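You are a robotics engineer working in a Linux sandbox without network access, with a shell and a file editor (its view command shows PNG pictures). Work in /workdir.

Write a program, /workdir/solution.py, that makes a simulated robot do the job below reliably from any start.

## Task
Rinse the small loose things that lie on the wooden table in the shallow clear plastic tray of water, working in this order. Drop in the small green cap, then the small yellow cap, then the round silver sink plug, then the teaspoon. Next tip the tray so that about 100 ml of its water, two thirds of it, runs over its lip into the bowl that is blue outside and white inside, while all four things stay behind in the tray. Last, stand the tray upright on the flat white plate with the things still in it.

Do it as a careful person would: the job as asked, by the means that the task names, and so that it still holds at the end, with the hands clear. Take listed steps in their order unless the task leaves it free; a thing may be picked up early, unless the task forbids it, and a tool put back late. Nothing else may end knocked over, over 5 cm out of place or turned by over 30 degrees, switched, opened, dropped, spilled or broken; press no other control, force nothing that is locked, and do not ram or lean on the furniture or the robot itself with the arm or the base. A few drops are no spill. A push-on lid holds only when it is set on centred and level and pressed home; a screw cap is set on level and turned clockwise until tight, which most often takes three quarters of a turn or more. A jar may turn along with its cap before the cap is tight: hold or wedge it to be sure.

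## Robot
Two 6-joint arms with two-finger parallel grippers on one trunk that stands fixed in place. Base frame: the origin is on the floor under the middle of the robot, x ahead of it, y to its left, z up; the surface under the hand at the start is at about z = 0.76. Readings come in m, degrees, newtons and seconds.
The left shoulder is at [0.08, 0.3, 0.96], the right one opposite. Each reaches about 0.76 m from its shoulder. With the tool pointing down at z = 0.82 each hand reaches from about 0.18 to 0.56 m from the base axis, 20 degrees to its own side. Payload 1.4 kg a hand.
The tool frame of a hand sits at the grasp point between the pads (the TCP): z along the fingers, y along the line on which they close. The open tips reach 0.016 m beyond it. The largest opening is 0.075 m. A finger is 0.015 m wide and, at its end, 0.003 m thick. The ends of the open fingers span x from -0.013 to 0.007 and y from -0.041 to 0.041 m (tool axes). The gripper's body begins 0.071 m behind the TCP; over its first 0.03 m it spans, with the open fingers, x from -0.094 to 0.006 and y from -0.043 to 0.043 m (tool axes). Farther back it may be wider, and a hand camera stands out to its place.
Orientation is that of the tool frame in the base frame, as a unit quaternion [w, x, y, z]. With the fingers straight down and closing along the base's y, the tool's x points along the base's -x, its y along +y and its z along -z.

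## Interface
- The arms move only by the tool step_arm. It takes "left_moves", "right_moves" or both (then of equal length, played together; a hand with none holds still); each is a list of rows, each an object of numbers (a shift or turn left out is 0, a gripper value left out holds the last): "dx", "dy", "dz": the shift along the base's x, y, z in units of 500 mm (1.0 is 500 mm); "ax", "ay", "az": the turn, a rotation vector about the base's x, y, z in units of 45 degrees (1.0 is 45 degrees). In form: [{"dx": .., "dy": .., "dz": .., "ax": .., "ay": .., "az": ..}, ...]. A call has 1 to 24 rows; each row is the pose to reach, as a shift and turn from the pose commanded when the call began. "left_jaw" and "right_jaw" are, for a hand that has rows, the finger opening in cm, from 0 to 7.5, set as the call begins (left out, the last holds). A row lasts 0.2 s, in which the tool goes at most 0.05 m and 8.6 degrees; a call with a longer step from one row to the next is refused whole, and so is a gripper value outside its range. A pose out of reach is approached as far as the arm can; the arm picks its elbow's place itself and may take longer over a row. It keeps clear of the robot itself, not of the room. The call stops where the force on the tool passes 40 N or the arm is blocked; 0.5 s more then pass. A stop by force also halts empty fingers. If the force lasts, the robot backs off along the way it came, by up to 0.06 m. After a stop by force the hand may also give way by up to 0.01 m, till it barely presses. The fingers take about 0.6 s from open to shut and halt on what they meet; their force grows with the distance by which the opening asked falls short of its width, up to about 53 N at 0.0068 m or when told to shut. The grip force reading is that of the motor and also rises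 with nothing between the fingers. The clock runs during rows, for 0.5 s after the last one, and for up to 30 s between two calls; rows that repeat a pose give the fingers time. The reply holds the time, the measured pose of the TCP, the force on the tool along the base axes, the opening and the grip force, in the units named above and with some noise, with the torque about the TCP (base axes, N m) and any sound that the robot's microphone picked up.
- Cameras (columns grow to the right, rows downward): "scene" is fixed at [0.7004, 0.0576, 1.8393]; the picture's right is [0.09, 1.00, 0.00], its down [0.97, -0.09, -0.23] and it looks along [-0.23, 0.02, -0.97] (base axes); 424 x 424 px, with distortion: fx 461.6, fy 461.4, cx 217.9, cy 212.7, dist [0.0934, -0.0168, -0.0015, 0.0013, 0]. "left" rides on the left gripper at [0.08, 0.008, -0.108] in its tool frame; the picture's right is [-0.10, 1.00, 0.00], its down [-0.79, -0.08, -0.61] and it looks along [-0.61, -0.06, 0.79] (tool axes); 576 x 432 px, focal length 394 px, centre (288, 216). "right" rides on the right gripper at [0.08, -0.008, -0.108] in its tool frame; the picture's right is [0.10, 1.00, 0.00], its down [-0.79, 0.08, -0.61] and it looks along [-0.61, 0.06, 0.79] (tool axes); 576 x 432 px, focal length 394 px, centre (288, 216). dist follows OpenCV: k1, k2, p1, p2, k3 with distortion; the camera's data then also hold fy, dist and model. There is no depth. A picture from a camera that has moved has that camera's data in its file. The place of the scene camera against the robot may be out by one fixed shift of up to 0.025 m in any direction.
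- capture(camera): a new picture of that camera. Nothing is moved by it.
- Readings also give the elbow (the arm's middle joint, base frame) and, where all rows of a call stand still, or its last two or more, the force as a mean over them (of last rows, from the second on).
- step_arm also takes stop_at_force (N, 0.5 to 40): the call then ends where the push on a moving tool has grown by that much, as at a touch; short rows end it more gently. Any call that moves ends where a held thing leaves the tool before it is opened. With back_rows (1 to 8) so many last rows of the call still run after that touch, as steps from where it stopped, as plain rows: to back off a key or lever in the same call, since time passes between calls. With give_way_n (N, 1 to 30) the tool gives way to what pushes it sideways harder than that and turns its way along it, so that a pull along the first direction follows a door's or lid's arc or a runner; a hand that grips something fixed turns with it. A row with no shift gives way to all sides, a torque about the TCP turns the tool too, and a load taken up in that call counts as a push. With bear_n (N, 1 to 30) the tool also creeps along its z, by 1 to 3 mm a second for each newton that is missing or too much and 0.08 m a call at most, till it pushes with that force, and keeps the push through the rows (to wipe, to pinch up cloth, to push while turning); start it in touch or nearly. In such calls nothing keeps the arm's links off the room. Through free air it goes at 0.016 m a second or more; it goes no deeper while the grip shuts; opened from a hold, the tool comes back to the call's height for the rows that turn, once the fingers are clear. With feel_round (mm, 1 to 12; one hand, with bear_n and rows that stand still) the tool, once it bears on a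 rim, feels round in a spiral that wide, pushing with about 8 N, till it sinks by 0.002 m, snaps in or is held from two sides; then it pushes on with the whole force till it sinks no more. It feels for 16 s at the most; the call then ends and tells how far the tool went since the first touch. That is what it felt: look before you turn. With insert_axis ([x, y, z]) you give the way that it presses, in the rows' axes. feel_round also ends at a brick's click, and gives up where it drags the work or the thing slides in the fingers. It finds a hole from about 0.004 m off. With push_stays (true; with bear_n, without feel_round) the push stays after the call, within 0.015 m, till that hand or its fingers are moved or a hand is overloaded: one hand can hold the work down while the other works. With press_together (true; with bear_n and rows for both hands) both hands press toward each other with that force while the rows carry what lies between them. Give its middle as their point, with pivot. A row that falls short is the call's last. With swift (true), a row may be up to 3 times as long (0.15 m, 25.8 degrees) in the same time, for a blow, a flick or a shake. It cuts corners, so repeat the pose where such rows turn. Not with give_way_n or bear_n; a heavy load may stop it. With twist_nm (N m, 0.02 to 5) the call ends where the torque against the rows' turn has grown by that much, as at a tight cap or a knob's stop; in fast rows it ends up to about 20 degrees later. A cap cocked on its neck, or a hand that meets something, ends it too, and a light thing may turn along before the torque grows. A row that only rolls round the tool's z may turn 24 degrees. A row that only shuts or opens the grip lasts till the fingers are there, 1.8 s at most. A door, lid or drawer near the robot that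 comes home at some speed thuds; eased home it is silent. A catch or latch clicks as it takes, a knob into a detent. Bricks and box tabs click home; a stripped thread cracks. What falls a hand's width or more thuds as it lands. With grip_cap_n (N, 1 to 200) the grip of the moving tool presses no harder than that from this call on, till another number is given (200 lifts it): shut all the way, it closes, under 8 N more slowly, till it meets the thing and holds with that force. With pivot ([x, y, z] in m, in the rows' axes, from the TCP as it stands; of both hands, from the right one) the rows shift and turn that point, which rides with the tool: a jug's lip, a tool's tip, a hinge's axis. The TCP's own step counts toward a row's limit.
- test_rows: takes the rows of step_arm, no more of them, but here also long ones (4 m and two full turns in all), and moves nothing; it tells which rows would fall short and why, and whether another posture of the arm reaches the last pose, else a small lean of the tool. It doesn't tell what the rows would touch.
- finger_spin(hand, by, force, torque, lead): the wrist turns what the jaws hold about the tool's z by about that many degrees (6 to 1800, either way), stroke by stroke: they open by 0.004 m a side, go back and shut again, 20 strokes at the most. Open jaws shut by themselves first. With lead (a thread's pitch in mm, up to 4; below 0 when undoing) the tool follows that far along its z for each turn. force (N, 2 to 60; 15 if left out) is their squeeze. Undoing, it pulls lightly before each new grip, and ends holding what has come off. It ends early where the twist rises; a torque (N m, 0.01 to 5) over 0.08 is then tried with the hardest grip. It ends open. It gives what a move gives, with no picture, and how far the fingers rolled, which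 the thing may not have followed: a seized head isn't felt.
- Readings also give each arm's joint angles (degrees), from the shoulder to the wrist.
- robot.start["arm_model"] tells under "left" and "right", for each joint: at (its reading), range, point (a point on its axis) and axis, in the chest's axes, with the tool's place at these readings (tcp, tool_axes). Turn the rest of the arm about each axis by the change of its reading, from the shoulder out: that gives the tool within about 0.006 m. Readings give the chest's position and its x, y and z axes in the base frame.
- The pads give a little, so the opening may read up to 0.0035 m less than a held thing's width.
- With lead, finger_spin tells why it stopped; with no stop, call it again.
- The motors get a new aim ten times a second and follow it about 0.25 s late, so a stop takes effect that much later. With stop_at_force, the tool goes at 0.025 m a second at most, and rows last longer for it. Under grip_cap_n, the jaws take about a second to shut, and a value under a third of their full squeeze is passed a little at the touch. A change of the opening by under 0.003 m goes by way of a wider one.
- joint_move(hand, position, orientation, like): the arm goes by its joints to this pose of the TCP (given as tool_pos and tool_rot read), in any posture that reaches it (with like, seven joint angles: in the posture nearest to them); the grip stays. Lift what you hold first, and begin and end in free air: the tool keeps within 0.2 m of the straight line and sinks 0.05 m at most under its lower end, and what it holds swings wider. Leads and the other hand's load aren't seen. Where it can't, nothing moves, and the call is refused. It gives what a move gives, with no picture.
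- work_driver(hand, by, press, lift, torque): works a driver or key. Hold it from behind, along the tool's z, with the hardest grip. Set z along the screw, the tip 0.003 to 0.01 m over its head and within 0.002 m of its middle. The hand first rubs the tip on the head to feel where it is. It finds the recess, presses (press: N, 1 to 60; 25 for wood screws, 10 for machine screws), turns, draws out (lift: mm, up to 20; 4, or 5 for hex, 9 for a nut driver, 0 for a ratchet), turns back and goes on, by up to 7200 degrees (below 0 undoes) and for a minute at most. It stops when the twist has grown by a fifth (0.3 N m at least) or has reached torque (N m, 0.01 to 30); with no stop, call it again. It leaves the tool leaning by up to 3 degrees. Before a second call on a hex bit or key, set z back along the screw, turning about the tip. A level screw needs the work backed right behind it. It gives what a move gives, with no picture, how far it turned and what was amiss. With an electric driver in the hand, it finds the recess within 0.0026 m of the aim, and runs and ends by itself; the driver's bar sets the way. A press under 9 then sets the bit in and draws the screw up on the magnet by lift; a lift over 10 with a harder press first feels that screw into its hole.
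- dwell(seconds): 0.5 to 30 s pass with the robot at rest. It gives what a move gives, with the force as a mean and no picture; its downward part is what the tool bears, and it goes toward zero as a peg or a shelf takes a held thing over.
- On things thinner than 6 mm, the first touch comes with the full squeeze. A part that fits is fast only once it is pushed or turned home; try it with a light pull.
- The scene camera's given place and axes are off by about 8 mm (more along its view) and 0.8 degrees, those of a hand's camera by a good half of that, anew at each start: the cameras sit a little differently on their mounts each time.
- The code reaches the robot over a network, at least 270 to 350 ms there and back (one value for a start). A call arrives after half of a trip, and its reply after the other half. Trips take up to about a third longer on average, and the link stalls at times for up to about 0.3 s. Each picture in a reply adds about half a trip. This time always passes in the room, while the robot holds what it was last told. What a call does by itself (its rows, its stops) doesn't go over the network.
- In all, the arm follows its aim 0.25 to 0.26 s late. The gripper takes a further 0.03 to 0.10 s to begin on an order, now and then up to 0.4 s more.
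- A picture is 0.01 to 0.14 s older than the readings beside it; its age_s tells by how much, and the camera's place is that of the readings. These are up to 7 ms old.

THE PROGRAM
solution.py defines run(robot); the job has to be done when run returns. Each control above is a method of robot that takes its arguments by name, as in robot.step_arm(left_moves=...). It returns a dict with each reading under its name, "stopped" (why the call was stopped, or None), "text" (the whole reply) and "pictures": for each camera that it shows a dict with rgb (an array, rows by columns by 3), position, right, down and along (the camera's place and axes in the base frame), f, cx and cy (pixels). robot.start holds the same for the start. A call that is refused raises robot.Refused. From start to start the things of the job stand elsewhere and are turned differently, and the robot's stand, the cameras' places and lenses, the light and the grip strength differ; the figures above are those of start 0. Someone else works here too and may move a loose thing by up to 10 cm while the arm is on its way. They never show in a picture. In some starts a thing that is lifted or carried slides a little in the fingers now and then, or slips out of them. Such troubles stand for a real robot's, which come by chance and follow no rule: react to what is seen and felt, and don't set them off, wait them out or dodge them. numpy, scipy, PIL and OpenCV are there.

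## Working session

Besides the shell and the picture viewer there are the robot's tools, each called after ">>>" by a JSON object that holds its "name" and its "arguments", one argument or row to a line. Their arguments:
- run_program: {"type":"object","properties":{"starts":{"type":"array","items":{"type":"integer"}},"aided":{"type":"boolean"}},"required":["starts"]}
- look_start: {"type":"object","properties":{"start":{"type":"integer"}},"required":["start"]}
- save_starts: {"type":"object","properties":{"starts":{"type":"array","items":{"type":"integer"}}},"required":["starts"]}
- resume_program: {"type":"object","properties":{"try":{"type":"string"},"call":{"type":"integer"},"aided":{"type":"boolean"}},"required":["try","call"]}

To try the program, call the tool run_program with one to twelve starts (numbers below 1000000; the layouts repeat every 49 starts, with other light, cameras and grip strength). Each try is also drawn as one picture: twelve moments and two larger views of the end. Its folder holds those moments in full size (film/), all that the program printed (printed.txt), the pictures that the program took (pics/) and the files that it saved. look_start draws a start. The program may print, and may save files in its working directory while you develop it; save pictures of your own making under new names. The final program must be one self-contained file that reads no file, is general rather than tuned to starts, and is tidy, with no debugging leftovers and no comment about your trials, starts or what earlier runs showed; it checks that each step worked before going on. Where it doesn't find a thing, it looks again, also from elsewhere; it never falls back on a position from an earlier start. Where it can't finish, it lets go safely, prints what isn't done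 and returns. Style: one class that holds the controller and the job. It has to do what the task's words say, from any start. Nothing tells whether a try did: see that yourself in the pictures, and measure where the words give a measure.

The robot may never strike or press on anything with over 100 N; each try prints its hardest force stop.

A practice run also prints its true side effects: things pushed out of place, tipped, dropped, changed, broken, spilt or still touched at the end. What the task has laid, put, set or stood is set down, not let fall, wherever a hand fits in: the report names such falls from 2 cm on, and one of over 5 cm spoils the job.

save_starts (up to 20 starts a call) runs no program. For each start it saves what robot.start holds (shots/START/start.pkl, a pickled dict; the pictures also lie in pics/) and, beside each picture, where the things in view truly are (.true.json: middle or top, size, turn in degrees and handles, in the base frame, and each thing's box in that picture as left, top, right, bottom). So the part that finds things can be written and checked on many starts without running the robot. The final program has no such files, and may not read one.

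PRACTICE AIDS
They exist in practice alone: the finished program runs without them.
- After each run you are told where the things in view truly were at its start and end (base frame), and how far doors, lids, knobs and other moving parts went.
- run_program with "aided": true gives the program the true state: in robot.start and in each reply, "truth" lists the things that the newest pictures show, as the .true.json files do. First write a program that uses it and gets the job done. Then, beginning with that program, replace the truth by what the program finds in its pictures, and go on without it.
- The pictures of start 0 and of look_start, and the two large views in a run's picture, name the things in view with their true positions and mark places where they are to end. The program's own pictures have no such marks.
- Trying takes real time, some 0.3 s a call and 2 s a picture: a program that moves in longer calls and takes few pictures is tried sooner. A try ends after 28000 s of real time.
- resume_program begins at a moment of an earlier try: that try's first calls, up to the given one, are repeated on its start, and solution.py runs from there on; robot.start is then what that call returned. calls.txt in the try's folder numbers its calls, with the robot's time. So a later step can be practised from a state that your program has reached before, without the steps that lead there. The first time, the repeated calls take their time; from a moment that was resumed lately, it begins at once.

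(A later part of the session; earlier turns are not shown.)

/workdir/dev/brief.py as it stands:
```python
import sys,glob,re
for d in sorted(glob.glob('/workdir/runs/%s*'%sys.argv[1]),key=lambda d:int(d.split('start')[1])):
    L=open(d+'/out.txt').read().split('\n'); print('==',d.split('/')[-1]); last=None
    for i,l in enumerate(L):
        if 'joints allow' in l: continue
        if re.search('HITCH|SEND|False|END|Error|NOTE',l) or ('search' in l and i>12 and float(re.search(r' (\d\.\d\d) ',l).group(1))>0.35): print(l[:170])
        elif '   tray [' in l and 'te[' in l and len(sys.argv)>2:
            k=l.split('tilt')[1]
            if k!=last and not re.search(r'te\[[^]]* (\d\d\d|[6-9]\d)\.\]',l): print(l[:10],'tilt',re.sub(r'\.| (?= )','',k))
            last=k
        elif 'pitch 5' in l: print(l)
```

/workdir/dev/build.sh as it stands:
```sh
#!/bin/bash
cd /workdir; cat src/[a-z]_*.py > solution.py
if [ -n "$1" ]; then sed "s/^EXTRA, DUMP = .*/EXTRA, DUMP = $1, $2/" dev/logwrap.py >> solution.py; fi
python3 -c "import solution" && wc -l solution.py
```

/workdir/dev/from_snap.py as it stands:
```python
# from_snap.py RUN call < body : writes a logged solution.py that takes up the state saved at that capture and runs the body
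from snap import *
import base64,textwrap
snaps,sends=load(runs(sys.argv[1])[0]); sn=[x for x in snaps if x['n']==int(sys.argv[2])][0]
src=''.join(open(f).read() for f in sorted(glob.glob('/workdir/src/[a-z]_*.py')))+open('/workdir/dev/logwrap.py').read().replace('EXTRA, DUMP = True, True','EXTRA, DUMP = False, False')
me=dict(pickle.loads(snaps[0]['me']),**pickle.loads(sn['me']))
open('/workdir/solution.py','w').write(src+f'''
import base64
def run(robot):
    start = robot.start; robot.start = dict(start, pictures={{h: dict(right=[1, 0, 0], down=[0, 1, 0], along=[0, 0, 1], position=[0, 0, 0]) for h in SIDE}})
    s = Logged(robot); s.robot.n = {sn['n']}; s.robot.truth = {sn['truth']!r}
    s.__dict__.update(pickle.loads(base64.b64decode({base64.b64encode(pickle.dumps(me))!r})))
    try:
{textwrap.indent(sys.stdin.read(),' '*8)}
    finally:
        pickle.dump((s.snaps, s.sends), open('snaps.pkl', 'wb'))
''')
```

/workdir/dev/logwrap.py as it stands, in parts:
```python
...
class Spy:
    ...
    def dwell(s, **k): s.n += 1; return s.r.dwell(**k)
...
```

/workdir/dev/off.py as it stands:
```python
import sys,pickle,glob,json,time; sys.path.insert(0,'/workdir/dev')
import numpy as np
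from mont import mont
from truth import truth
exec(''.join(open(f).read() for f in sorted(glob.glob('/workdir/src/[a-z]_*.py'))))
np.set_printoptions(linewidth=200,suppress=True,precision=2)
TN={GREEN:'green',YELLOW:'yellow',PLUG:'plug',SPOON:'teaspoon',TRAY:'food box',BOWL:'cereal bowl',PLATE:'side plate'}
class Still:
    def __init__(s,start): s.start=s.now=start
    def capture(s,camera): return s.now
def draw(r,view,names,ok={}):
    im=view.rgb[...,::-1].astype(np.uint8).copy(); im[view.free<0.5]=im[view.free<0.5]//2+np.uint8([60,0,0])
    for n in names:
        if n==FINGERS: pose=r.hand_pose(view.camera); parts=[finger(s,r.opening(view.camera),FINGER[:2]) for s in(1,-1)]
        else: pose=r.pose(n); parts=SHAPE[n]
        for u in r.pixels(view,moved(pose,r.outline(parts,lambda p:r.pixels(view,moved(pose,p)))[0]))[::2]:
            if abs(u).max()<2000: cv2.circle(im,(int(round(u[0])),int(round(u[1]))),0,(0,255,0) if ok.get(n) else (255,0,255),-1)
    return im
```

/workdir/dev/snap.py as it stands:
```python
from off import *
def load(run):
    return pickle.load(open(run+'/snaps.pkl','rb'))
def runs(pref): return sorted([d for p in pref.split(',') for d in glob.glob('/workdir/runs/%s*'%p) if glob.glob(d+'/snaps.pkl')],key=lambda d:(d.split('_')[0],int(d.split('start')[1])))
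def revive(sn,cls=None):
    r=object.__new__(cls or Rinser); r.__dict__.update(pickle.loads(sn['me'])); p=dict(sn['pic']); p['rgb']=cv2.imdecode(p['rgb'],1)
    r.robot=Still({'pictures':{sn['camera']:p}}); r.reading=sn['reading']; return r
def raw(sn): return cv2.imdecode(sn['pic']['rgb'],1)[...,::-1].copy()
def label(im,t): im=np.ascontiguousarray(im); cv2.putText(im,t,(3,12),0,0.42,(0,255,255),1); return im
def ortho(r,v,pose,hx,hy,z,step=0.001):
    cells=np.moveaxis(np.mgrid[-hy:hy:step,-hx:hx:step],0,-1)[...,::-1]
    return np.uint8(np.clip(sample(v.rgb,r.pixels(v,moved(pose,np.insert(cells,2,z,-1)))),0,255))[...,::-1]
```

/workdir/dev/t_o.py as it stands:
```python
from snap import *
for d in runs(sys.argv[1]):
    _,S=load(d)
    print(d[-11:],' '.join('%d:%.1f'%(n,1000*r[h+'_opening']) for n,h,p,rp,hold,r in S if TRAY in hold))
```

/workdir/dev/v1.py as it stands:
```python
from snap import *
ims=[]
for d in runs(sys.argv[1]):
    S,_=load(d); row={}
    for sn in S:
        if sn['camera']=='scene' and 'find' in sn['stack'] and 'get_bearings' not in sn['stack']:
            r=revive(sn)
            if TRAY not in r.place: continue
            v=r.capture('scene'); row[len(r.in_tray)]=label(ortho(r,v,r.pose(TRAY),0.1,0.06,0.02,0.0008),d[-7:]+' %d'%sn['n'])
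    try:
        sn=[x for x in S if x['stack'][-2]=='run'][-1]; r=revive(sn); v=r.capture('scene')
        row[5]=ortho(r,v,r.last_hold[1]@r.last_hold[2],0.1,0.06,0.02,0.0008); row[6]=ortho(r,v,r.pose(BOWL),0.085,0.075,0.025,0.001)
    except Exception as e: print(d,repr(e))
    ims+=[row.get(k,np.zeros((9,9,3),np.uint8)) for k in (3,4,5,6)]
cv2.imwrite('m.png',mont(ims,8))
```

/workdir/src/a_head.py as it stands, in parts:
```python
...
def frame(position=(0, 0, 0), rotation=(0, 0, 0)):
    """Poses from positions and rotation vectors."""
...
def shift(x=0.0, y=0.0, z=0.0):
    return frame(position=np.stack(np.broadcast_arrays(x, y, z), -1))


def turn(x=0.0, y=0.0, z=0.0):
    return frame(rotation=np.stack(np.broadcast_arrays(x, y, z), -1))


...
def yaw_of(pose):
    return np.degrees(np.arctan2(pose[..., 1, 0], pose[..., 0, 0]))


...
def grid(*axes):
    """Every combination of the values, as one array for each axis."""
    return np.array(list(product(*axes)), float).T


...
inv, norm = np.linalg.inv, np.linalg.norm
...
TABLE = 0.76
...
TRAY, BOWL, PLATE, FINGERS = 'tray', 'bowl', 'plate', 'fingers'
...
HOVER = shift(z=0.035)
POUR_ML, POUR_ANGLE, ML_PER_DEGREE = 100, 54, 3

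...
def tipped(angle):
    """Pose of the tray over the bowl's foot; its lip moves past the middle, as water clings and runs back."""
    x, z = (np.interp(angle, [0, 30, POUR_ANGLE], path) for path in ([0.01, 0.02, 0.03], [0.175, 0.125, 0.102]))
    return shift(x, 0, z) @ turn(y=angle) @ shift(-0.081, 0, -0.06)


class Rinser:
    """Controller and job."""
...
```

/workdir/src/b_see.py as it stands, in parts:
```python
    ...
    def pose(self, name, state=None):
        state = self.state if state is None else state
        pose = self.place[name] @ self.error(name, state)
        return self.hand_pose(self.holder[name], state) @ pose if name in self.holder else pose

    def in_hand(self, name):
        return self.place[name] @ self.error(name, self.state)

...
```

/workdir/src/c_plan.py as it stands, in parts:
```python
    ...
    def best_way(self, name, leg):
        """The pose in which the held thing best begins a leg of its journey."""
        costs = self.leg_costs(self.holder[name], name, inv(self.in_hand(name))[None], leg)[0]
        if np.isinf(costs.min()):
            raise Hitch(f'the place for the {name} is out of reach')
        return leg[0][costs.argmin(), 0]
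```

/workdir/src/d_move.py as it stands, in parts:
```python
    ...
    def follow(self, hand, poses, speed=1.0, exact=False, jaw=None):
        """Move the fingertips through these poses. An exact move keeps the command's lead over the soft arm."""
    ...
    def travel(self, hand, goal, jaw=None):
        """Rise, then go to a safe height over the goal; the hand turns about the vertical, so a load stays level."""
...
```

```bash
cd /workdir; python3 dev/brief.py 027 | grep -v "NOTE\|END" | cut -c1-140; cd dev; python3 t_o.py 027 | cut -c1-120; python3 v1.py 027
```

```text
== 027_start10
 94 187.5 still tray False [-6.7 -4.1  0.5] y-0 -> [-6.6 -3.9  0.5] y-0 held [-1.6 -3.8  0. ] y1 tilt 13
125 260.5 pitch 54.1 roll 1.3 lip [  7.8  28.4 112. ] open 0.0058 real 558
== 027_start19
 77 162.6   search plug 0.36 [ 674. -228.]
 91 189.2 still tray False [  9.7 -10.5   0.5] y-1 -> [  9.7 -10.5   0.5] y-1 held [ 9.7 -8.8  0.3] y1 tilt 28
119 256.7 pitch 54.1 roll -1.1 lip [ -3.7 -29.3 107.1] open 0.0053 real 559
== 027_start26
 73 144.3 still tray False [-4.9  3.1  0.5] y1 -> [-5.   3.1  0.5] y1 held [-4.3  4.7 -0.4] tilt 9
 87 170.1   search plug 0.39 [ 762. -204.]
102 196.4 still tray False [-4.9  3.   0.5] y-1 -> [-4.9  3.   0.5] y-1 held [-1.3  5.4 -0.1] y-3 tilt 11
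131 255.1 still bowl False [-5.8  3.9  0. ] -> [-5.8  3.9  0. ] held [-4.8  3.5  0.3] y-1 tilt 1
134 263.7   search bowl 0.39 [ 476. -240.]
134 263.7 HITCH RuntimeError('the bowl is not where it was')
147 288.6   search bowl 0.89 [540. 316.]
147 288.6   search tray 0.98 [602.  36.]
160 318.4 still bowl False [-6.4  3.6  0. ] -> [-6.4  3.6  0. ] held [-4.6  5.8 -0.4] y-1 tilt 1
170 350.3 pitch 54.1 roll 1.4 lip [  3.   29.3 111.9] open 0.0056 real 737
== 027_start54
 79 160.9   search plug 0.40 [ 748. -322.]
117 249.6 pitch 54.0 roll -0.5 lip [ -3.2 -28.9 104.2] open 0.0064 real 494
== 027_start57
 42  89.0   search teaspoon 0.79 [ 710. -172.]
121 259.9 pitch 53.8 roll 1.3 lip [  6.9  29.2 113.8] open 0.0053 real 545
== 027_start58
 34  73.1 still tray False [-4.  -2.5  0.5] y0 -> [-4.2 -3.   0.5] y0 held [-2.6 -2.8 -0.7] tilt 1
124 263.9 pitch 53.7 roll 1.2 lip [ -3.8  29.1 111.1] open 0.0058 real 538
== 027_start60
 51 107.2 still tray False [ 1.6 -4.3  0.5] y0 -> [ 1.7 -4.4  0.5] y0 held [ 3.3 -1.9  1.4] tilt 1
 77 159.7 still tray False [ 1.6 -4.5  0.5] y0 -> [ 1.7 -4.5  0.5] y0 held [ 2.5 -1.8  0.4] tilt 10
107 219.6 still tray False [ 1.9 -4.2  0.5] y0 -> [ 1.9 -4.2  0.5] y0 held [ 5.4 -4.1  1.9] y-2 tilt 22
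138 291.9 pitch 54.0 roll -0.6 lip [  3.3 -29.8 107.3] open 0.0059 real 591
== 027_start61
 53 107.0 still tray False [-3.5 -6.1  0.5] y-1 -> [-3.7 -5.8  0.5] y-1 held [-4.3 -4.4  1.6] tilt 9
100 194.1 still tray False [-4.8 -6.   0.5] y-0 -> [-4.8 -6.   0.5] y-0 held [-4.6 -3.7  0.2] y-1 tilt 16
132 265.0 pitch 54.0 roll 0.9 lip [  3.8  29.8 105.4] open 0.0056 real 548
== 027_start64
114 239.1 pitch 53.9 roll -0.6 lip [ -3.5 -30.3 103.2] open 0.0055 real 489
== 027_start70
 72 150.0 still tray False [11.3  1.3  0.5] y0 -> [11.3  1.2  0.5] y0 held [12.2  2.4 -0.4] tilt 10
103 205.4 still tray False [10.8  1.1  0.5] y0 -> [10.8  1.1  0.5] y0 held [15.9  3.8  0.4] y0 tilt 20
131 262.3 still bowl False [11.7  1.1  0. ] -> [11.7  1.   0. ] held [11.8  4.4  3.1] y1 tilt 1
141 292.6 pitch 54.4 roll 0.6 lip [  2.5  29.2 105.9] open 0.0061 real 617
== 027_start73
111 228.7 HITCH RuntimeError('the tray slid in the fingers')
125 254.3   search tray 0.98 [560. 146.]
140 295.4 pitch 53.7 roll 0.7 lip [ -3.   30.5 105.3] open 0.0067 real 605
== 027_start77
 52 112.8 still tray False [-0.  -3.4  0.5] y-0 -> [ 0.  -3.3  0.5] y-0 held [ 0.4 -2.1  1.9] tilt 9
 84 179.0   search plug 0.37 [ 758. -220.]
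122 263.4 pitch 54.1 roll 0.6 lip [  2.   29.6 105.7] open 0.006 real 584
027_start10 118:6.1 119:6.1 120:6.1 121:6.1 123:6.1 124:6.1 125:5.8 127:5.8 128:5.8 129:5.8 132:5.8 133:5.8 135:5.8 136:
027_start19 113:5.8 114:5.8 115:5.6 117:5.6 118:5.5 119:5.3 121:5.3 122:5.2 125:5.3 126:5.3 128:5.3 129:5.3 130:10.3 131
027_start26 126:6.1 127:6.1 128:6.1 129:6.1 132:6.1 133:6.1 135:6.1 136:6.1 137:6.1 138:5.9 139:5.9 140:10.1 141:14.0 14
027_start54 111:6.7 112:6.7 113:6.7 115:6.4 116:6.4 117:6.4 119:6.4 120:5.8 123:5.8 124:5.8 126:5.8 127:5.8 128:10.6 129
027_start57 114:5.6 115:5.6 116:5.6 117:5.6 119:5.6 120:5.3 121:5.3 123:5.3 124:5.3 125:5.3 128:5.3 129:5.3 131:5.3 132:
027_start58 117:6.0 118:6.0 119:6.0 120:6.0 122:5.8 123:5.8 124:5.8 126:5.6 127:5.6 128:5.6 131:5.6 132:5.6 134:5.6 135:
027_start60 131:7.0 132:7.0 133:6.8 134:6.2 136:6.2 137:5.9 138:5.9 140:5.7 141:5.7 142:5.7 145:5.7 146:5.7 148:5.7 149:
027_start61 125:5.9 126:5.9 127:5.9 128:5.9 130:5.9 131:5.6 132:5.6 134:5.6 135:5.6 136:5.6 139:5.6 140:5.6 142:5.6 143:
027_start64 107:5.9 108:5.9 109:5.9 110:5.9 112:5.9 113:5.7 114:5.5 116:5.5 117:5.5 118:5.5 121:5.5 122:5.5 124:5.5 125:
027_start70 126:6.3 127:6.3 128:6.3 129:6.3 132:6.3 133:6.3 135:6.3 136:6.5 139:6.3 140:6.1 141:6.1 143:6.1 144:6.1 145:
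027_start73 110:7.6 111:7.6 112:7.6 113:7.6 114:7.6 115:7.6 116:7.4 117:7.1 118:10.1 119:14.3 120:18.2 133:6.9 134:6.9 1
027_start77 115:6.4 116:6.4 117:6.4 118:6.4 120:6.4 121:6.0 122:6.0 124:6.0 125:6.0 128:6.0 129:6.0 131:6.0 132:6.0 133:
```

View /workdir/dev/m.png

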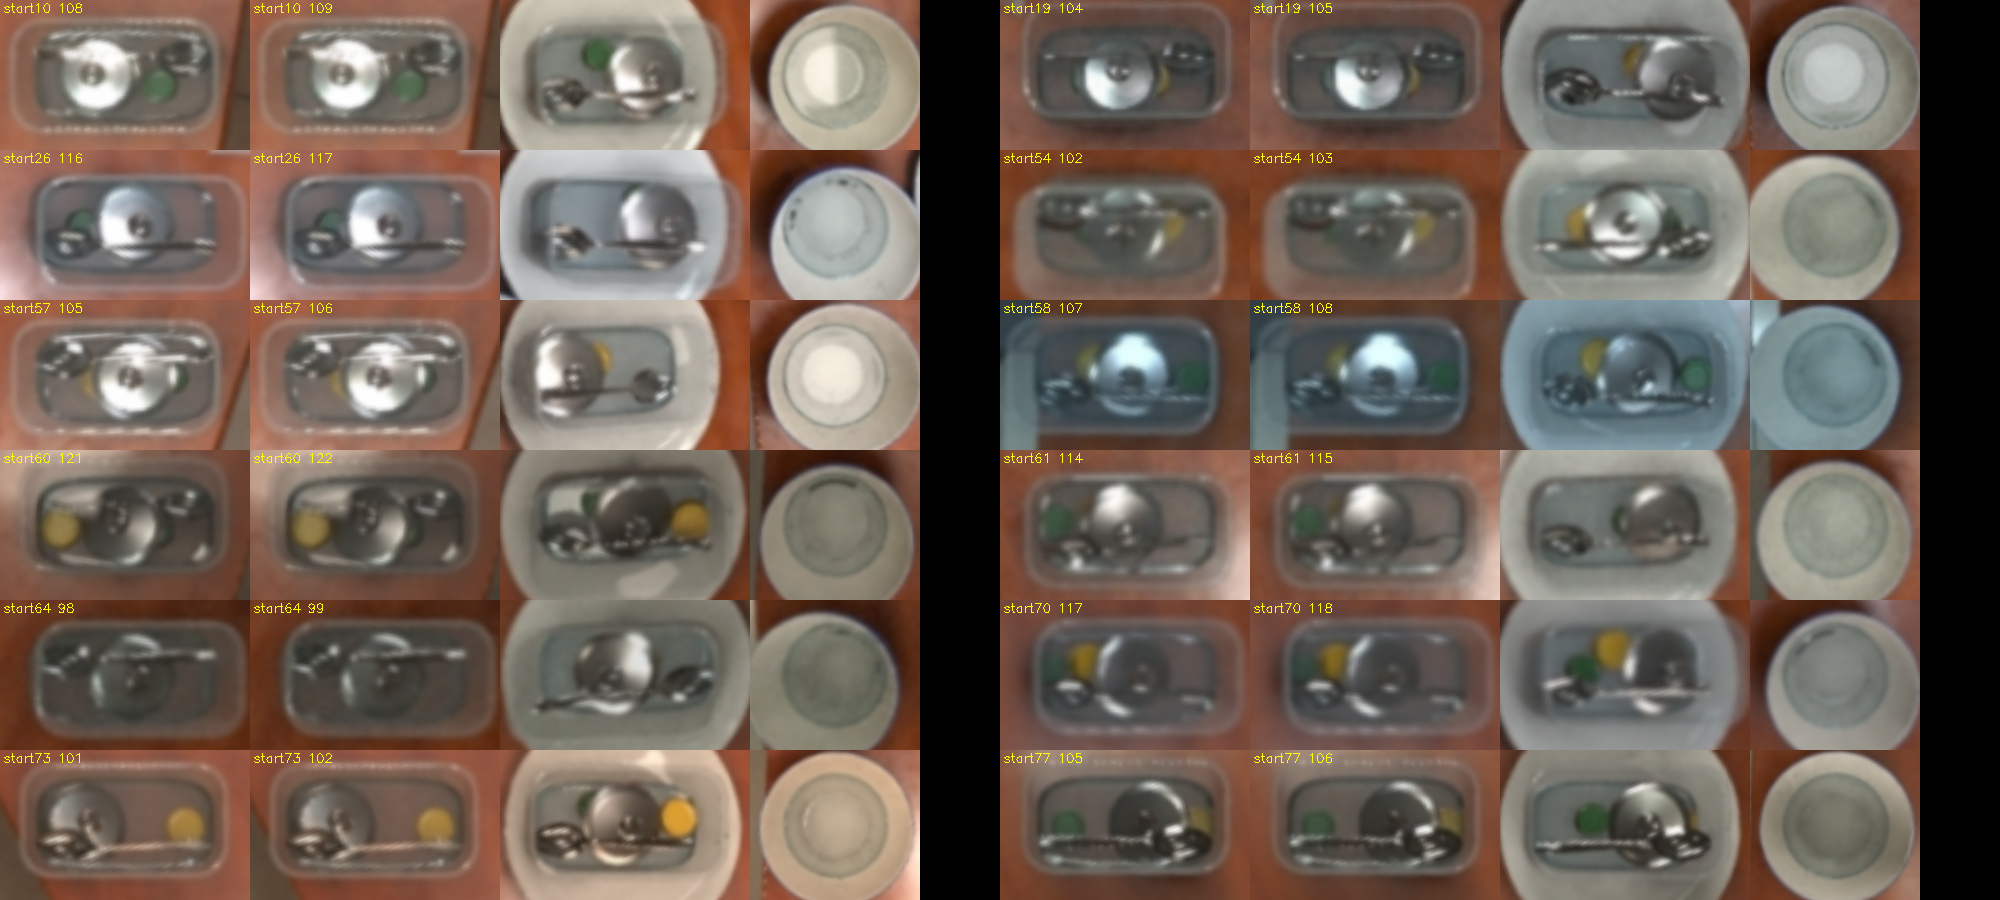

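```bash
cd /workdir && grep -h "NOTE\|still bowl" runs/027_start19/out.txt runs/027_start64/out.txt | cut -c1-60; cat > /tmp/body.txt <<'E'
hand = s.holder[TRAY]; in_hand = s.in_hand(TRAY); old = s.taken_at @ in_hand
at = frame((old[0, 3] - 0.02, old[1, 3] - 0.03, TABLE)) @ turn(z=np.arange(0, 360, 10))
p = s.best_way(TRAY, (at[:, None] @ tipped(np.array([0, 45, 95])), np.zeros(36))) @ inv(tipped(0))
s.travel(hand, p @ tipped(0) @ inv(in_hand))
Rinser.follow(s, hand, p @ tipped(np.linspace(10, 97, 9)) @ inv(in_hand), 0.8); s.robot.dwell(seconds=3)
E
cd dev; python3 from_snap.py 027_start64 111 < /tmp/body.txt
```

```text
116 243.3 still bowl True [12.8 -8.3  0. ] -> [12.5 -8.5  0.
123 269.8 NOTE water 113
137 296.2 NOTE water 113
111 226.3 still bowl True [-3.2  2.1  0. ] -> [-3.1  2.1  0.
119 254.5 NOTE water 101
132 279.8 NOTE water 100
```

>>> {"name": "resume_program", "arguments": {
  "try": "027_start64",
  "call": 111
}}

```text
start 64: the program crashed; ended at 227 s after 0 calls; force stops 0; side effects: food box is still touched; picture: runs/028_start64/film.png
truly, at the start (base frame, m): lid middle [0.62, -0.06, 0.765], turned -180.0 degrees; food box top [0.569, 0.069, 0.764], turned -30.0 degrees; lid middle [0.52, -0.06, 0.766], turned -180.0 degrees; plug middle [0.492, -0.15, 0.773], turned 162.0 degrees; teaspoon middle [0.613, -0.197, 0.767], turned -57.0 degrees; food box middle [0.569, 0.069, 0.79], turned -30.0 degrees; cereal bowl middle [0.509, 0.257, 0.794], turned -104.0 degrees; side plate middle [0.73, 0.28, 0.77], turned -180.0 degrees; rice cake pack middle [0.75, -0.15, 0.784], turned -175.0 degrees; carrot middle [0.77, -0.42, 0.778], turned -80.0 degrees; ginger root middle [0.76, 0.1, 0.774], turned -110.0 degrees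; film tail middle [0.74, -0.038, 0.771], turned to -0.0 degrees (shut 0.0, open -110.0)
truly, at the end (base frame, m): food box top [0.522, 0.329, 0.885], turned -100.0 degrees; plug middle [0.522, 0.334, 0.912], turned 84.0 degrees; teaspoon middle [0.535, 0.325, 0.905], turned -103.0 degrees; food box middle [0.521, 0.328, 0.911], turned -100.0 degrees; cereal bowl middle [0.509, 0.257, 0.794], turned -104.0 degrees; side plate middle [0.73, 0.28, 0.77], turned -180.0 degrees; cucumber middle [0.72, 0.605, 0.783], turned -88.0 degrees; ginger root middle [0.76, 0.1, 0.774], turned -110.0 degrees; black plastic bag middle [0.94, 0.501, 0.79]
truly, parts that move: film tail turns from 0 (shut) to -110 (open) degrees: -0 at the start, -0 to -0 on the way, -0 at the end
Traceback (most recent call last):
  File "solution.py", line 1054, in run
    p = s.best_way(TRAY, (at[:, None] @ tipped(np.array([0, 45, 95])), np.zeros(36))) @ inv(tipped(0))
        ~~~~~~~~~~^^^^^^^^^^^^^^^^^^^^^^^^^^^^^^^^^^^^^^^^^^^^^^^^^^^^^^^^^^^^^^^^^^^
  File "solution.py", line 593, in best_way
    raise Hitch(f'the place for the {name} is out of reach')
RuntimeError: the place for the tray is out of reach
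```

```bash
cd /workdir/dev; python3 from_snap.py 027_start64 119 < /tmp/body.txt
```

```text
(no output)
```

>>> {"name": "resume_program", "arguments": {
  "try": "027_start64",
  "call": 119
}}

```text
start 64: the program crashed; ended at 255 s after 0 calls; force stops 0; side effects: food box is still touched; picture: runs/029_start64/film.png
truly, at the start (base frame, m): lid middle [0.62, -0.06, 0.765], turned -180.0 degrees; food box top [0.569, 0.069, 0.764], turned -30.0 degrees; lid middle [0.52, -0.06, 0.766], turned -180.0 degrees; plug middle [0.492, -0.15, 0.773], turned 162.0 degrees; teaspoon middle [0.613, -0.197, 0.767], turned -57.0 degrees; food box middle [0.569, 0.069, 0.79], turned -30.0 degrees; cereal bowl middle [0.509, 0.257, 0.794], turned -104.0 degrees; side plate middle [0.73, 0.28, 0.77], turned -180.0 degrees; rice cake pack middle [0.75, -0.15, 0.784], turned -175.0 degrees; carrot middle [0.77, -0.42, 0.778], turned -80.0 degrees; ginger root middle [0.76, 0.1, 0.774], turned -110.0 degrees; film tail middle [0.74, -0.038, 0.771], turned to -0.0 degrees (shut 0.0, open -110.0)
truly, at the end (base frame, m): food box top [0.572, 0.067, 0.891], turned -32.0 degrees; plug middle [0.566, 0.069, 0.917], turned 155.0 degrees; teaspoon middle [0.58, 0.079, 0.912], turned -35.0 degrees; food box middle [0.571, 0.067, 0.917], turned -32.0 degrees; cereal bowl middle [0.509, 0.257, 0.794], turned -105.0 degrees; side plate middle [0.73, 0.28, 0.77], turned -180.0 degrees; ginger root middle [0.76, 0.1, 0.774], turned -110.0 degrees; film tail middle [0.74, -0.038, 0.771], turned to -0.0 degrees (shut 0.0, open -110.0); rice cake pack middle [0.75, -0.15, 0.784], turned -175.0 degrees; tomato middle [0.922, 0.116, 0.786], turned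 -34.0 degrees; tomato middle [0.916, 0.194, 0.785], turned -79.0 degrees
truly, parts that move: film tail turns from 0 (shut) to -110 (open) degrees: -0 at the start, -0 to -0 on the way, -0 at the end
Traceback (most recent call last):
  File "solution.py", line 1054, in run
    p = s.best_way(TRAY, (at[:, None] @ tipped(np.array([0, 45, 95])), np.zeros(36))) @ inv(tipped(0))
        ~~~~~~~~~~^^^^^^^^^^^^^^^^^^^^^^^^^^^^^^^^^^^^^^^^^^^^^^^^^^^^^^^^^^^^^^^^^^^
  File "solution.py", line 593, in best_way
    raise Hitch(f'the place for the {name} is out of reach')
RuntimeError: the place for the tray is out of reach
```

```bash
cd /workdir/dev; python3 from_snap.py 027_start19 123 < /tmp/body.txt
```

```text
(no output)
```

>>> {"name": "resume_program", "arguments": {
  "try": "027_start19",
  "call": 123
}}

```text
start 19: the program crashed; ended at 270 s after 0 calls; force stops 0; side effects: food box is still touched; picture: runs/030_start19/film.png
truly, at the start (base frame, m): lid middle [0.52, -0.06, 0.765], turned -180.0 degrees; food box top [0.544, 0.069, 0.764], turned 86.0 degrees; lid middle [0.42, -0.06, 0.766], turned -180.0 degrees; plug middle [0.377, -0.173, 0.773], turned 75.0 degrees; teaspoon middle [0.472, -0.245, 0.767], turned 80.0 degrees; food box middle [0.544, 0.069, 0.79], turned 86.0 degrees; cereal bowl middle [0.408, 0.254, 0.794], turned 93.0 degrees; side plate middle [0.63, 0.28, 0.77], turned -180.0 degrees; rice cake pack middle [0.65, -0.15, 0.784], turned -175.0 degrees; carrot middle [0.67, -0.42, 0.778], turned -80.0 degrees; ginger root middle [0.66, 0.1, 0.774], turned -110.0 degrees; film tail middle [0.64, -0.038, 0.771], turned to -0.0 degrees (shut 0.0, open -110.0); cucumber middle [0.62, 0.605, 0.783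], turned -88.0 degrees; onion middle [0.811, -0.314, 0.799], turned -70.0 degrees; tomato middle [0.816, 0.194, 0.785], turned -79.0 degrees
truly, at the end (base frame, m): lid middle [0.545, 0.01, 0.901], turned 110.0 degrees; food box top [0.555, 0.066, 0.895], turned 86.0 degrees; plug middle [0.548, 0.029, 0.922], turned 168.0 degrees; teaspoon middle [0.563, 0.063, 0.915], turned 87.0 degrees; food box middle [0.551, 0.067, 0.921], turned 86.0 degrees; cereal bowl middle [0.408, 0.254, 0.794], turned 93.0 degrees; side plate middle [0.63, 0.28, 0.77], turned -180.0 degrees; ginger root middle [0.66, 0.1, 0.774], turned -110.0 degrees; film tail middle [0.64, -0.038, 0.771], turned to -0.0 degrees (shut 0.0, open -110.0); tomato middle [0.816, 0.194, 0.785], turned -79.0 degrees; tomato middle [0.822, 0.116, 0.786], turned -34.0 degrees; tomato middle [0.834, 0.039, 0.785], turned 17.0 degrees; rice cake pack middle [0.65, -0.15, 0.784], turned -175.0 degrees; pink plastic bag middle [0.865, 0.12, 0.78]; tomato middle [0.893, 0.164, 0.785], turned -74.0 degrees; tomato middle [0.902, 0.082, 0.786], turned 116.0 degrees
truly, parts that move: film tail turns from 0 (shut) to -110 (open) degrees: -0 at the start, -0 to -0 on the way, -0 at the end
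Traceback (most recent call last):
  File "solution.py", line 1054, in run
    p = s.best_way(TRAY, (at[:, None] @ tipped(np.array([0, 45, 95])), np.zeros(36))) @ inv(tipped(0))
        ~~~~~~~~~~^^^^^^^^^^^^^^^^^^^^^^^^^^^^^^^^^^^^^^^^^^^^^^^^^^^^^^^^^^^^^^^^^^^
  File "solution.py", line 593, in best_way
    raise Hitch(f'the place for the {name} is out of reach')
RuntimeError: the place for the tray is out of reach
```

```bash
cd /workdir && cat > /tmp/body.txt <<'E'
hand = s.holder[TRAY]; in_hand = s.in_hand(TRAY)
x, y, z, yaw = grid([0.4, 0.45, 0.5], [-0.05, 0, 0.05], [0, 0.04, 0.08], range(0, 360, 15))
at = shift(x, y, TABLE + z) @ turn(z=yaw)
p = s.best_way(TRAY, (at[:, None] @ tipped(np.array([0, 45, 90])), z * 5)) @ inv(tipped(0))
s.travel(hand, p @ tipped(0) @ inv(in_hand))
Rinser.follow(s, hand, p @ tipped(np.linspace(10, 96, 9)) @ inv(in_hand), 0.8); s.robot.dwell(seconds=3); print(s.pose(TRAY)[2])
E
cd dev; python3 - <<'E'
from snap import *
for run,n in (('027_start64',111),('027_start64',119),('027_start19',123)):
    s=revive([x for x in load(runs(run)[0])[0] if x['n']==n][0]); exec(''.join(open('/tmp/body.txt').readlines()[:4])); print(p[:3,3],yaw_of(p))
E
python3 from_snap.py 027_start64 111 < /tmp/body.txt
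```

```text
[0.45 0.05 0.76] -135.0
[0.45 0.05 0.76] -135.0
[0.4  0.05 0.76] -149.99999999999997
```

>>> {"name": "resume_program", "arguments": {
  "try": "027_start64",
  "call": 111
}}

```text
start 64: the program ran to its end; ended at 241 s after 3 calls; force stops 0; side effects: food box tipped; sink run sink drain1 plug on the floor; teaspoon on the floor; spilled 149 ml or g; food box is still touched; something was spilt; picture: runs/031_start64/film.png
truly, at the start (base frame, m): lid middle [0.62, -0.06, 0.765], turned -180.0 degrees; food box top [0.569, 0.069, 0.764], turned -30.0 degrees; lid middle [0.52, -0.06, 0.766], turned -180.0 degrees; plug middle [0.492, -0.15, 0.773], turned 162.0 degrees; teaspoon middle [0.613, -0.197, 0.767], turned -57.0 degrees; food box middle [0.569, 0.069, 0.79], turned -30.0 degrees; cereal bowl middle [0.509, 0.257, 0.794], turned -104.0 degrees; side plate middle [0.73, 0.28, 0.77], turned -180.0 degrees; rice cake pack middle [0.75, -0.15, 0.784], turned -175.0 degrees; carrot middle [0.77, -0.42, 0.778], turned -80.0 degrees; ginger root middle [0.76, 0.1, 0.774], turned -110.0 degrees; film tail middle [0.74, -0.038, 0.771], turned to -0.0 degrees (shut 0.0, open -110.0)
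truly, at the end (base frame, m): food box top [0.466, 0.059, 0.962], turned 12.0 degrees; plug middle [-0.159, -0.386, 0.017], turned -9.0 degrees; teaspoon middle [0.197, 0.227, 0.008], turned 156.0 degrees; food box middle [0.447, 0.041, 0.959], turned 12.0 degrees; cereal bowl middle [0.509, 0.257, 0.794], turned -104.0 degrees; side plate middle [0.73, 0.28, 0.77], turned -180.0 degrees; film tail middle [0.74, -0.038, 0.771], turned to -0.0 degrees (shut 0.0, open -110.0); ginger root middle [0.76, 0.1, 0.774], turned -110.0 degrees; rice cake pack middle [0.75, -0.15, 0.784], turned -175.0 degrees
truly, parts that move: film tail turns from 0 (shut) to -110 (open) degrees: -0 at the start, -0 to -0 on the way, -0 at the end
[-1.   0.  -0.1  1. ]
```

```bash
cd /workdir/dev; python3 from_snap.py 027_start64 119 < /tmp/body.txt
```

```text
(no output)
```

>>> {"name": "resume_program", "arguments": {
  "try": "027_start64",
  "call": 119
}}

```text
start 64: the program ran to its end; ended at 274 s after 4 calls; force stops 0; side effects: food box tipped; teaspoon on the floor; spilled 47 ml or g; food box is still touched; something was spilt; picture: runs/032_start64/film.png
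truly, at the start (base frame, m): lid middle [0.62, -0.06, 0.765], turned -180.0 degrees; food box top [0.569, 0.069, 0.764], turned -30.0 degrees; lid middle [0.52, -0.06, 0.766], turned -180.0 degrees; plug middle [0.492, -0.15, 0.773], turned 162.0 degrees; teaspoon middle [0.613, -0.197, 0.767], turned -57.0 degrees; food box middle [0.569, 0.069, 0.79], turned -30.0 degrees; cereal bowl middle [0.509, 0.257, 0.794], turned -104.0 degrees; side plate middle [0.73, 0.28, 0.77], turned -180.0 degrees; rice cake pack middle [0.75, -0.15, 0.784], turned -175.0 degrees; carrot middle [0.77, -0.42, 0.778], turned -80.0 degrees; ginger root middle [0.76, 0.1, 0.774], turned -110.0 degrees; film tail middle [0.74, -0.038, 0.771], turned to -0.0 degrees (shut 0.0, open -110.0)
truly, at the end (base frame, m): food box top [0.466, 0.058, 0.96], turned 16.0 degrees; plug middle [0.449, 0.04, 0.922], turned 73.0 degrees; teaspoon middle [0.479, -0.403, 0.007], turned -9.0 degrees; food box middle [0.447, 0.04, 0.958], turned 16.0 degrees; cereal bowl middle [0.509, 0.257, 0.794], turned -105.0 degrees; side plate middle [0.73, 0.28, 0.77], turned -180.0 degrees; film tail middle [0.74, -0.038, 0.771], turned to -0.0 degrees (shut 0.0, open -110.0); ginger root middle [0.76, 0.1, 0.774], turned -110.0 degrees; rice cake pack middle [0.75, -0.15, 0.784], turned -175.0 degrees
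truly, parts that move: film tail turns from 0 (shut) to -110 (open) degrees: -0 at the start, -0 to -0 on the way, -0 at the end
[-1.   0.  -0.1  1. ]
```

```bash
cd /workdir/dev; python3 from_snap.py 027_start19 123 < /tmp/body.txt
```

```text
(no output)
```

>>> {"name": "resume_program", "arguments": {
  "try": "027_start19",
  "call": 123
}}

```text
start 19: the program ran to its end; ended at 286 s after 4 calls; force stops 0; side effects: food box tipped; sink run sink drain1 plug on the floor; teaspoon on the floor; water bottle/cap on the floor; spilled 39 ml or g; food box is still touched; picture: runs/033_start19/film.png
truly, at the start (base frame, m): lid middle [0.52, -0.06, 0.765], turned -180.0 degrees; food box top [0.544, 0.069, 0.764], turned 86.0 degrees; lid middle [0.42, -0.06, 0.766], turned -180.0 degrees; plug middle [0.377, -0.173, 0.773], turned 75.0 degrees; teaspoon middle [0.472, -0.245, 0.767], turned 80.0 degrees; food box middle [0.544, 0.069, 0.79], turned 86.0 degrees; cereal bowl middle [0.408, 0.254, 0.794], turned 93.0 degrees; side plate middle [0.63, 0.28, 0.77], turned -180.0 degrees; rice cake pack middle [0.65, -0.15, 0.784], turned -175.0 degrees; carrot middle [0.67, -0.42, 0.778], turned -80.0 degrees; ginger root middle [0.66, 0.1, 0.774], turned -110.0 degrees; film tail middle [0.64, -0.038, 0.771], turned to -0.0 degrees (shut 0.0, open -110.0); cucumber middle [0.62, 0.605, 0.783], turned -88.0 degrees; onion middle [0.811, -0.314, 0.799], turned -70.0 degrees; tomato middle [0.816, 0.194, 0.785], turned -79.0 degrees
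truly, at the end (base frame, m): lid middle [0.547, -0.406, 0.016], turned -4.0 degrees; plug middle [0.514, -0.137, 0.017], turned 101.0 degrees; teaspoon middle [0.302, 0.152, 0.008], turned -92.0 degrees; food box middle [0.386, 0.047, 0.956], turned 174.0 degrees; cereal bowl middle [0.408, 0.254, 0.794], turned 93.0 degrees; side plate middle [0.63, 0.28, 0.77], turned -180.0 degrees; film tail middle [0.64, -0.038, 0.771], turned to -0.0 degrees (shut 0.0, open -110.0); ginger root middle [0.66, 0.1, 0.774], turned -110.0 degrees; rice cake pack middle [0.65, -0.15, 0.784], turned -175.0 degrees
truly, parts that move: film tail turns from 0 (shut) to -110 (open) degrees: -0 at the start, -0 to -0 on the way, -0 at the end
[-1.   0.  -0.1  1. ]
```

```bash
cd /workdir && sed -i 's/^POUR_ML, POUR_ANGLE, ML_PER_DEGREE = 100, 54, 3/POUR_ML, POUR_ANGLE, ML_PER_DEGREE = 100, 53, 3/' src/a_head.py; for d in runs/027*; do grep -v "   tray \[" $d/out.txt | grep -B2 "still .* False" | grep look | cut -c1-4,16- | paste - - | sed "s/^/${d#runs/027_} /"; done; cat dev/v2.py; cd dev; python3 v2.py 4 0.8 027_start10:94 027_start19:91 027_start26:73 027_start58:34 027_start60:51,77 027_start70:72,131
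```

```text
start10  93 scene bow99 pla99 tra--	 94 right bow-- pla85 tra--
start19  91 scene bow99 pla99 traXX	
start26  72 scene bow99 pla99 tra-- tea90	 73 right bow-- pla99 tra-- tea--
start26 101 scene bow99 pla99 tra--	102 right bow-- pla99 tra--
start26 130 scene bow-- pla99	131 left bow-- pla--
start26 159 scene bow-- pla99	160 left bow-- pla--
start58  33 scene yel99 plu89 bow80 pla92 tra-- tea93	 34 left yel-- plu-- bow-- pla99 tra-- tea--
start60  51 scene plu85 bow99 pla99 traXX tea91	 77 scene bow99 pla99 traXX tea93
start60 107 scene bow99 pla99 traXX	
start61  53 scene plu98 bow99 pla99 tra64 tea91	100 scene bow99 pla99 traXX
start70  71 scene bow99 pla99 tra-- tea79	 72 right bow-- pla99 tra-- tea--
start70 102 scene bow99 pla99 tra--	103 right bow-- pla99 tra--
start70 130 scene bow-- pla99	131 left bow-- pla--
start77  52 scene plu84 bow95 pla99 traXX tea86	
from snap import *
ims=[]
for a in sys.argv[3:]:
    d,ns=a.split(':'); S,_=load('/workdir/runs/'+d)
    for sn in S:
        if sn['n'] in eval(ns+','):
            r=revive(sn); v=r.capture(sn['camera']); names=[n for n in THINGS if n in r.place and n not in r.holder]
            ok=r.observe(v,names); im=draw(r,v,names+list(r.holder),ok)
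            ims.append(label(im if sn['camera']=='scene' else im[::-1,::-1],d[4:]+' %d '%sn['n']+' '.join(n[:3]+('%d'%(100*x) if x is not None else '--') for n,x in ok.items())))
cv2.imwrite('m.png',cv2.resize(mont(ims,int(sys.argv[1])),None,fx=float(sys.argv[2]),fy=float(sys.argv[2]),interpolation=cv2.INTER_AREA))
```

View /workdir/dev/m.png

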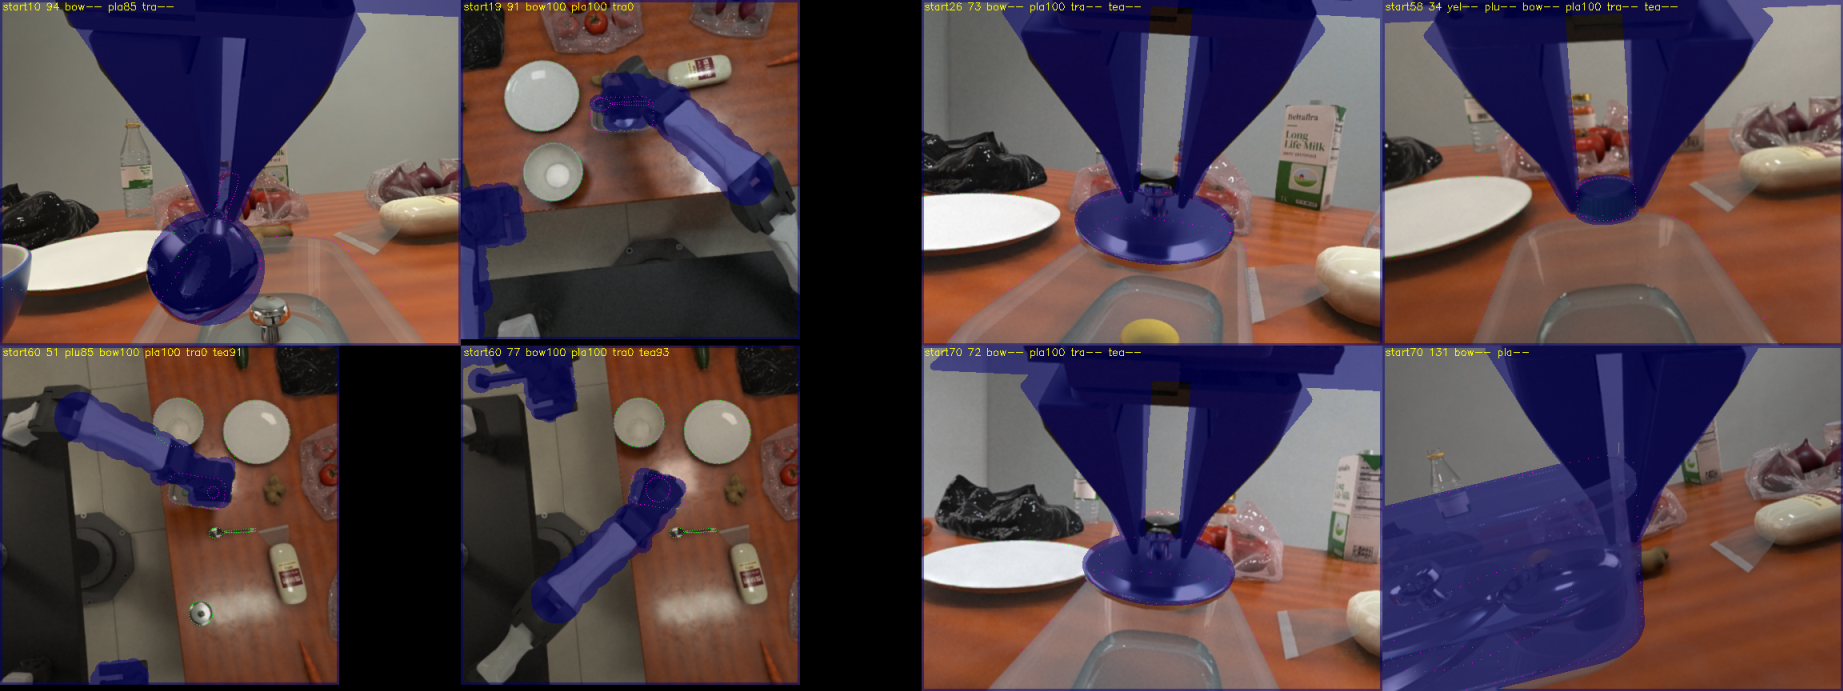

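```bash
cd /workdir && dev/build.sh False False
```

```text
1044 solution.py
```

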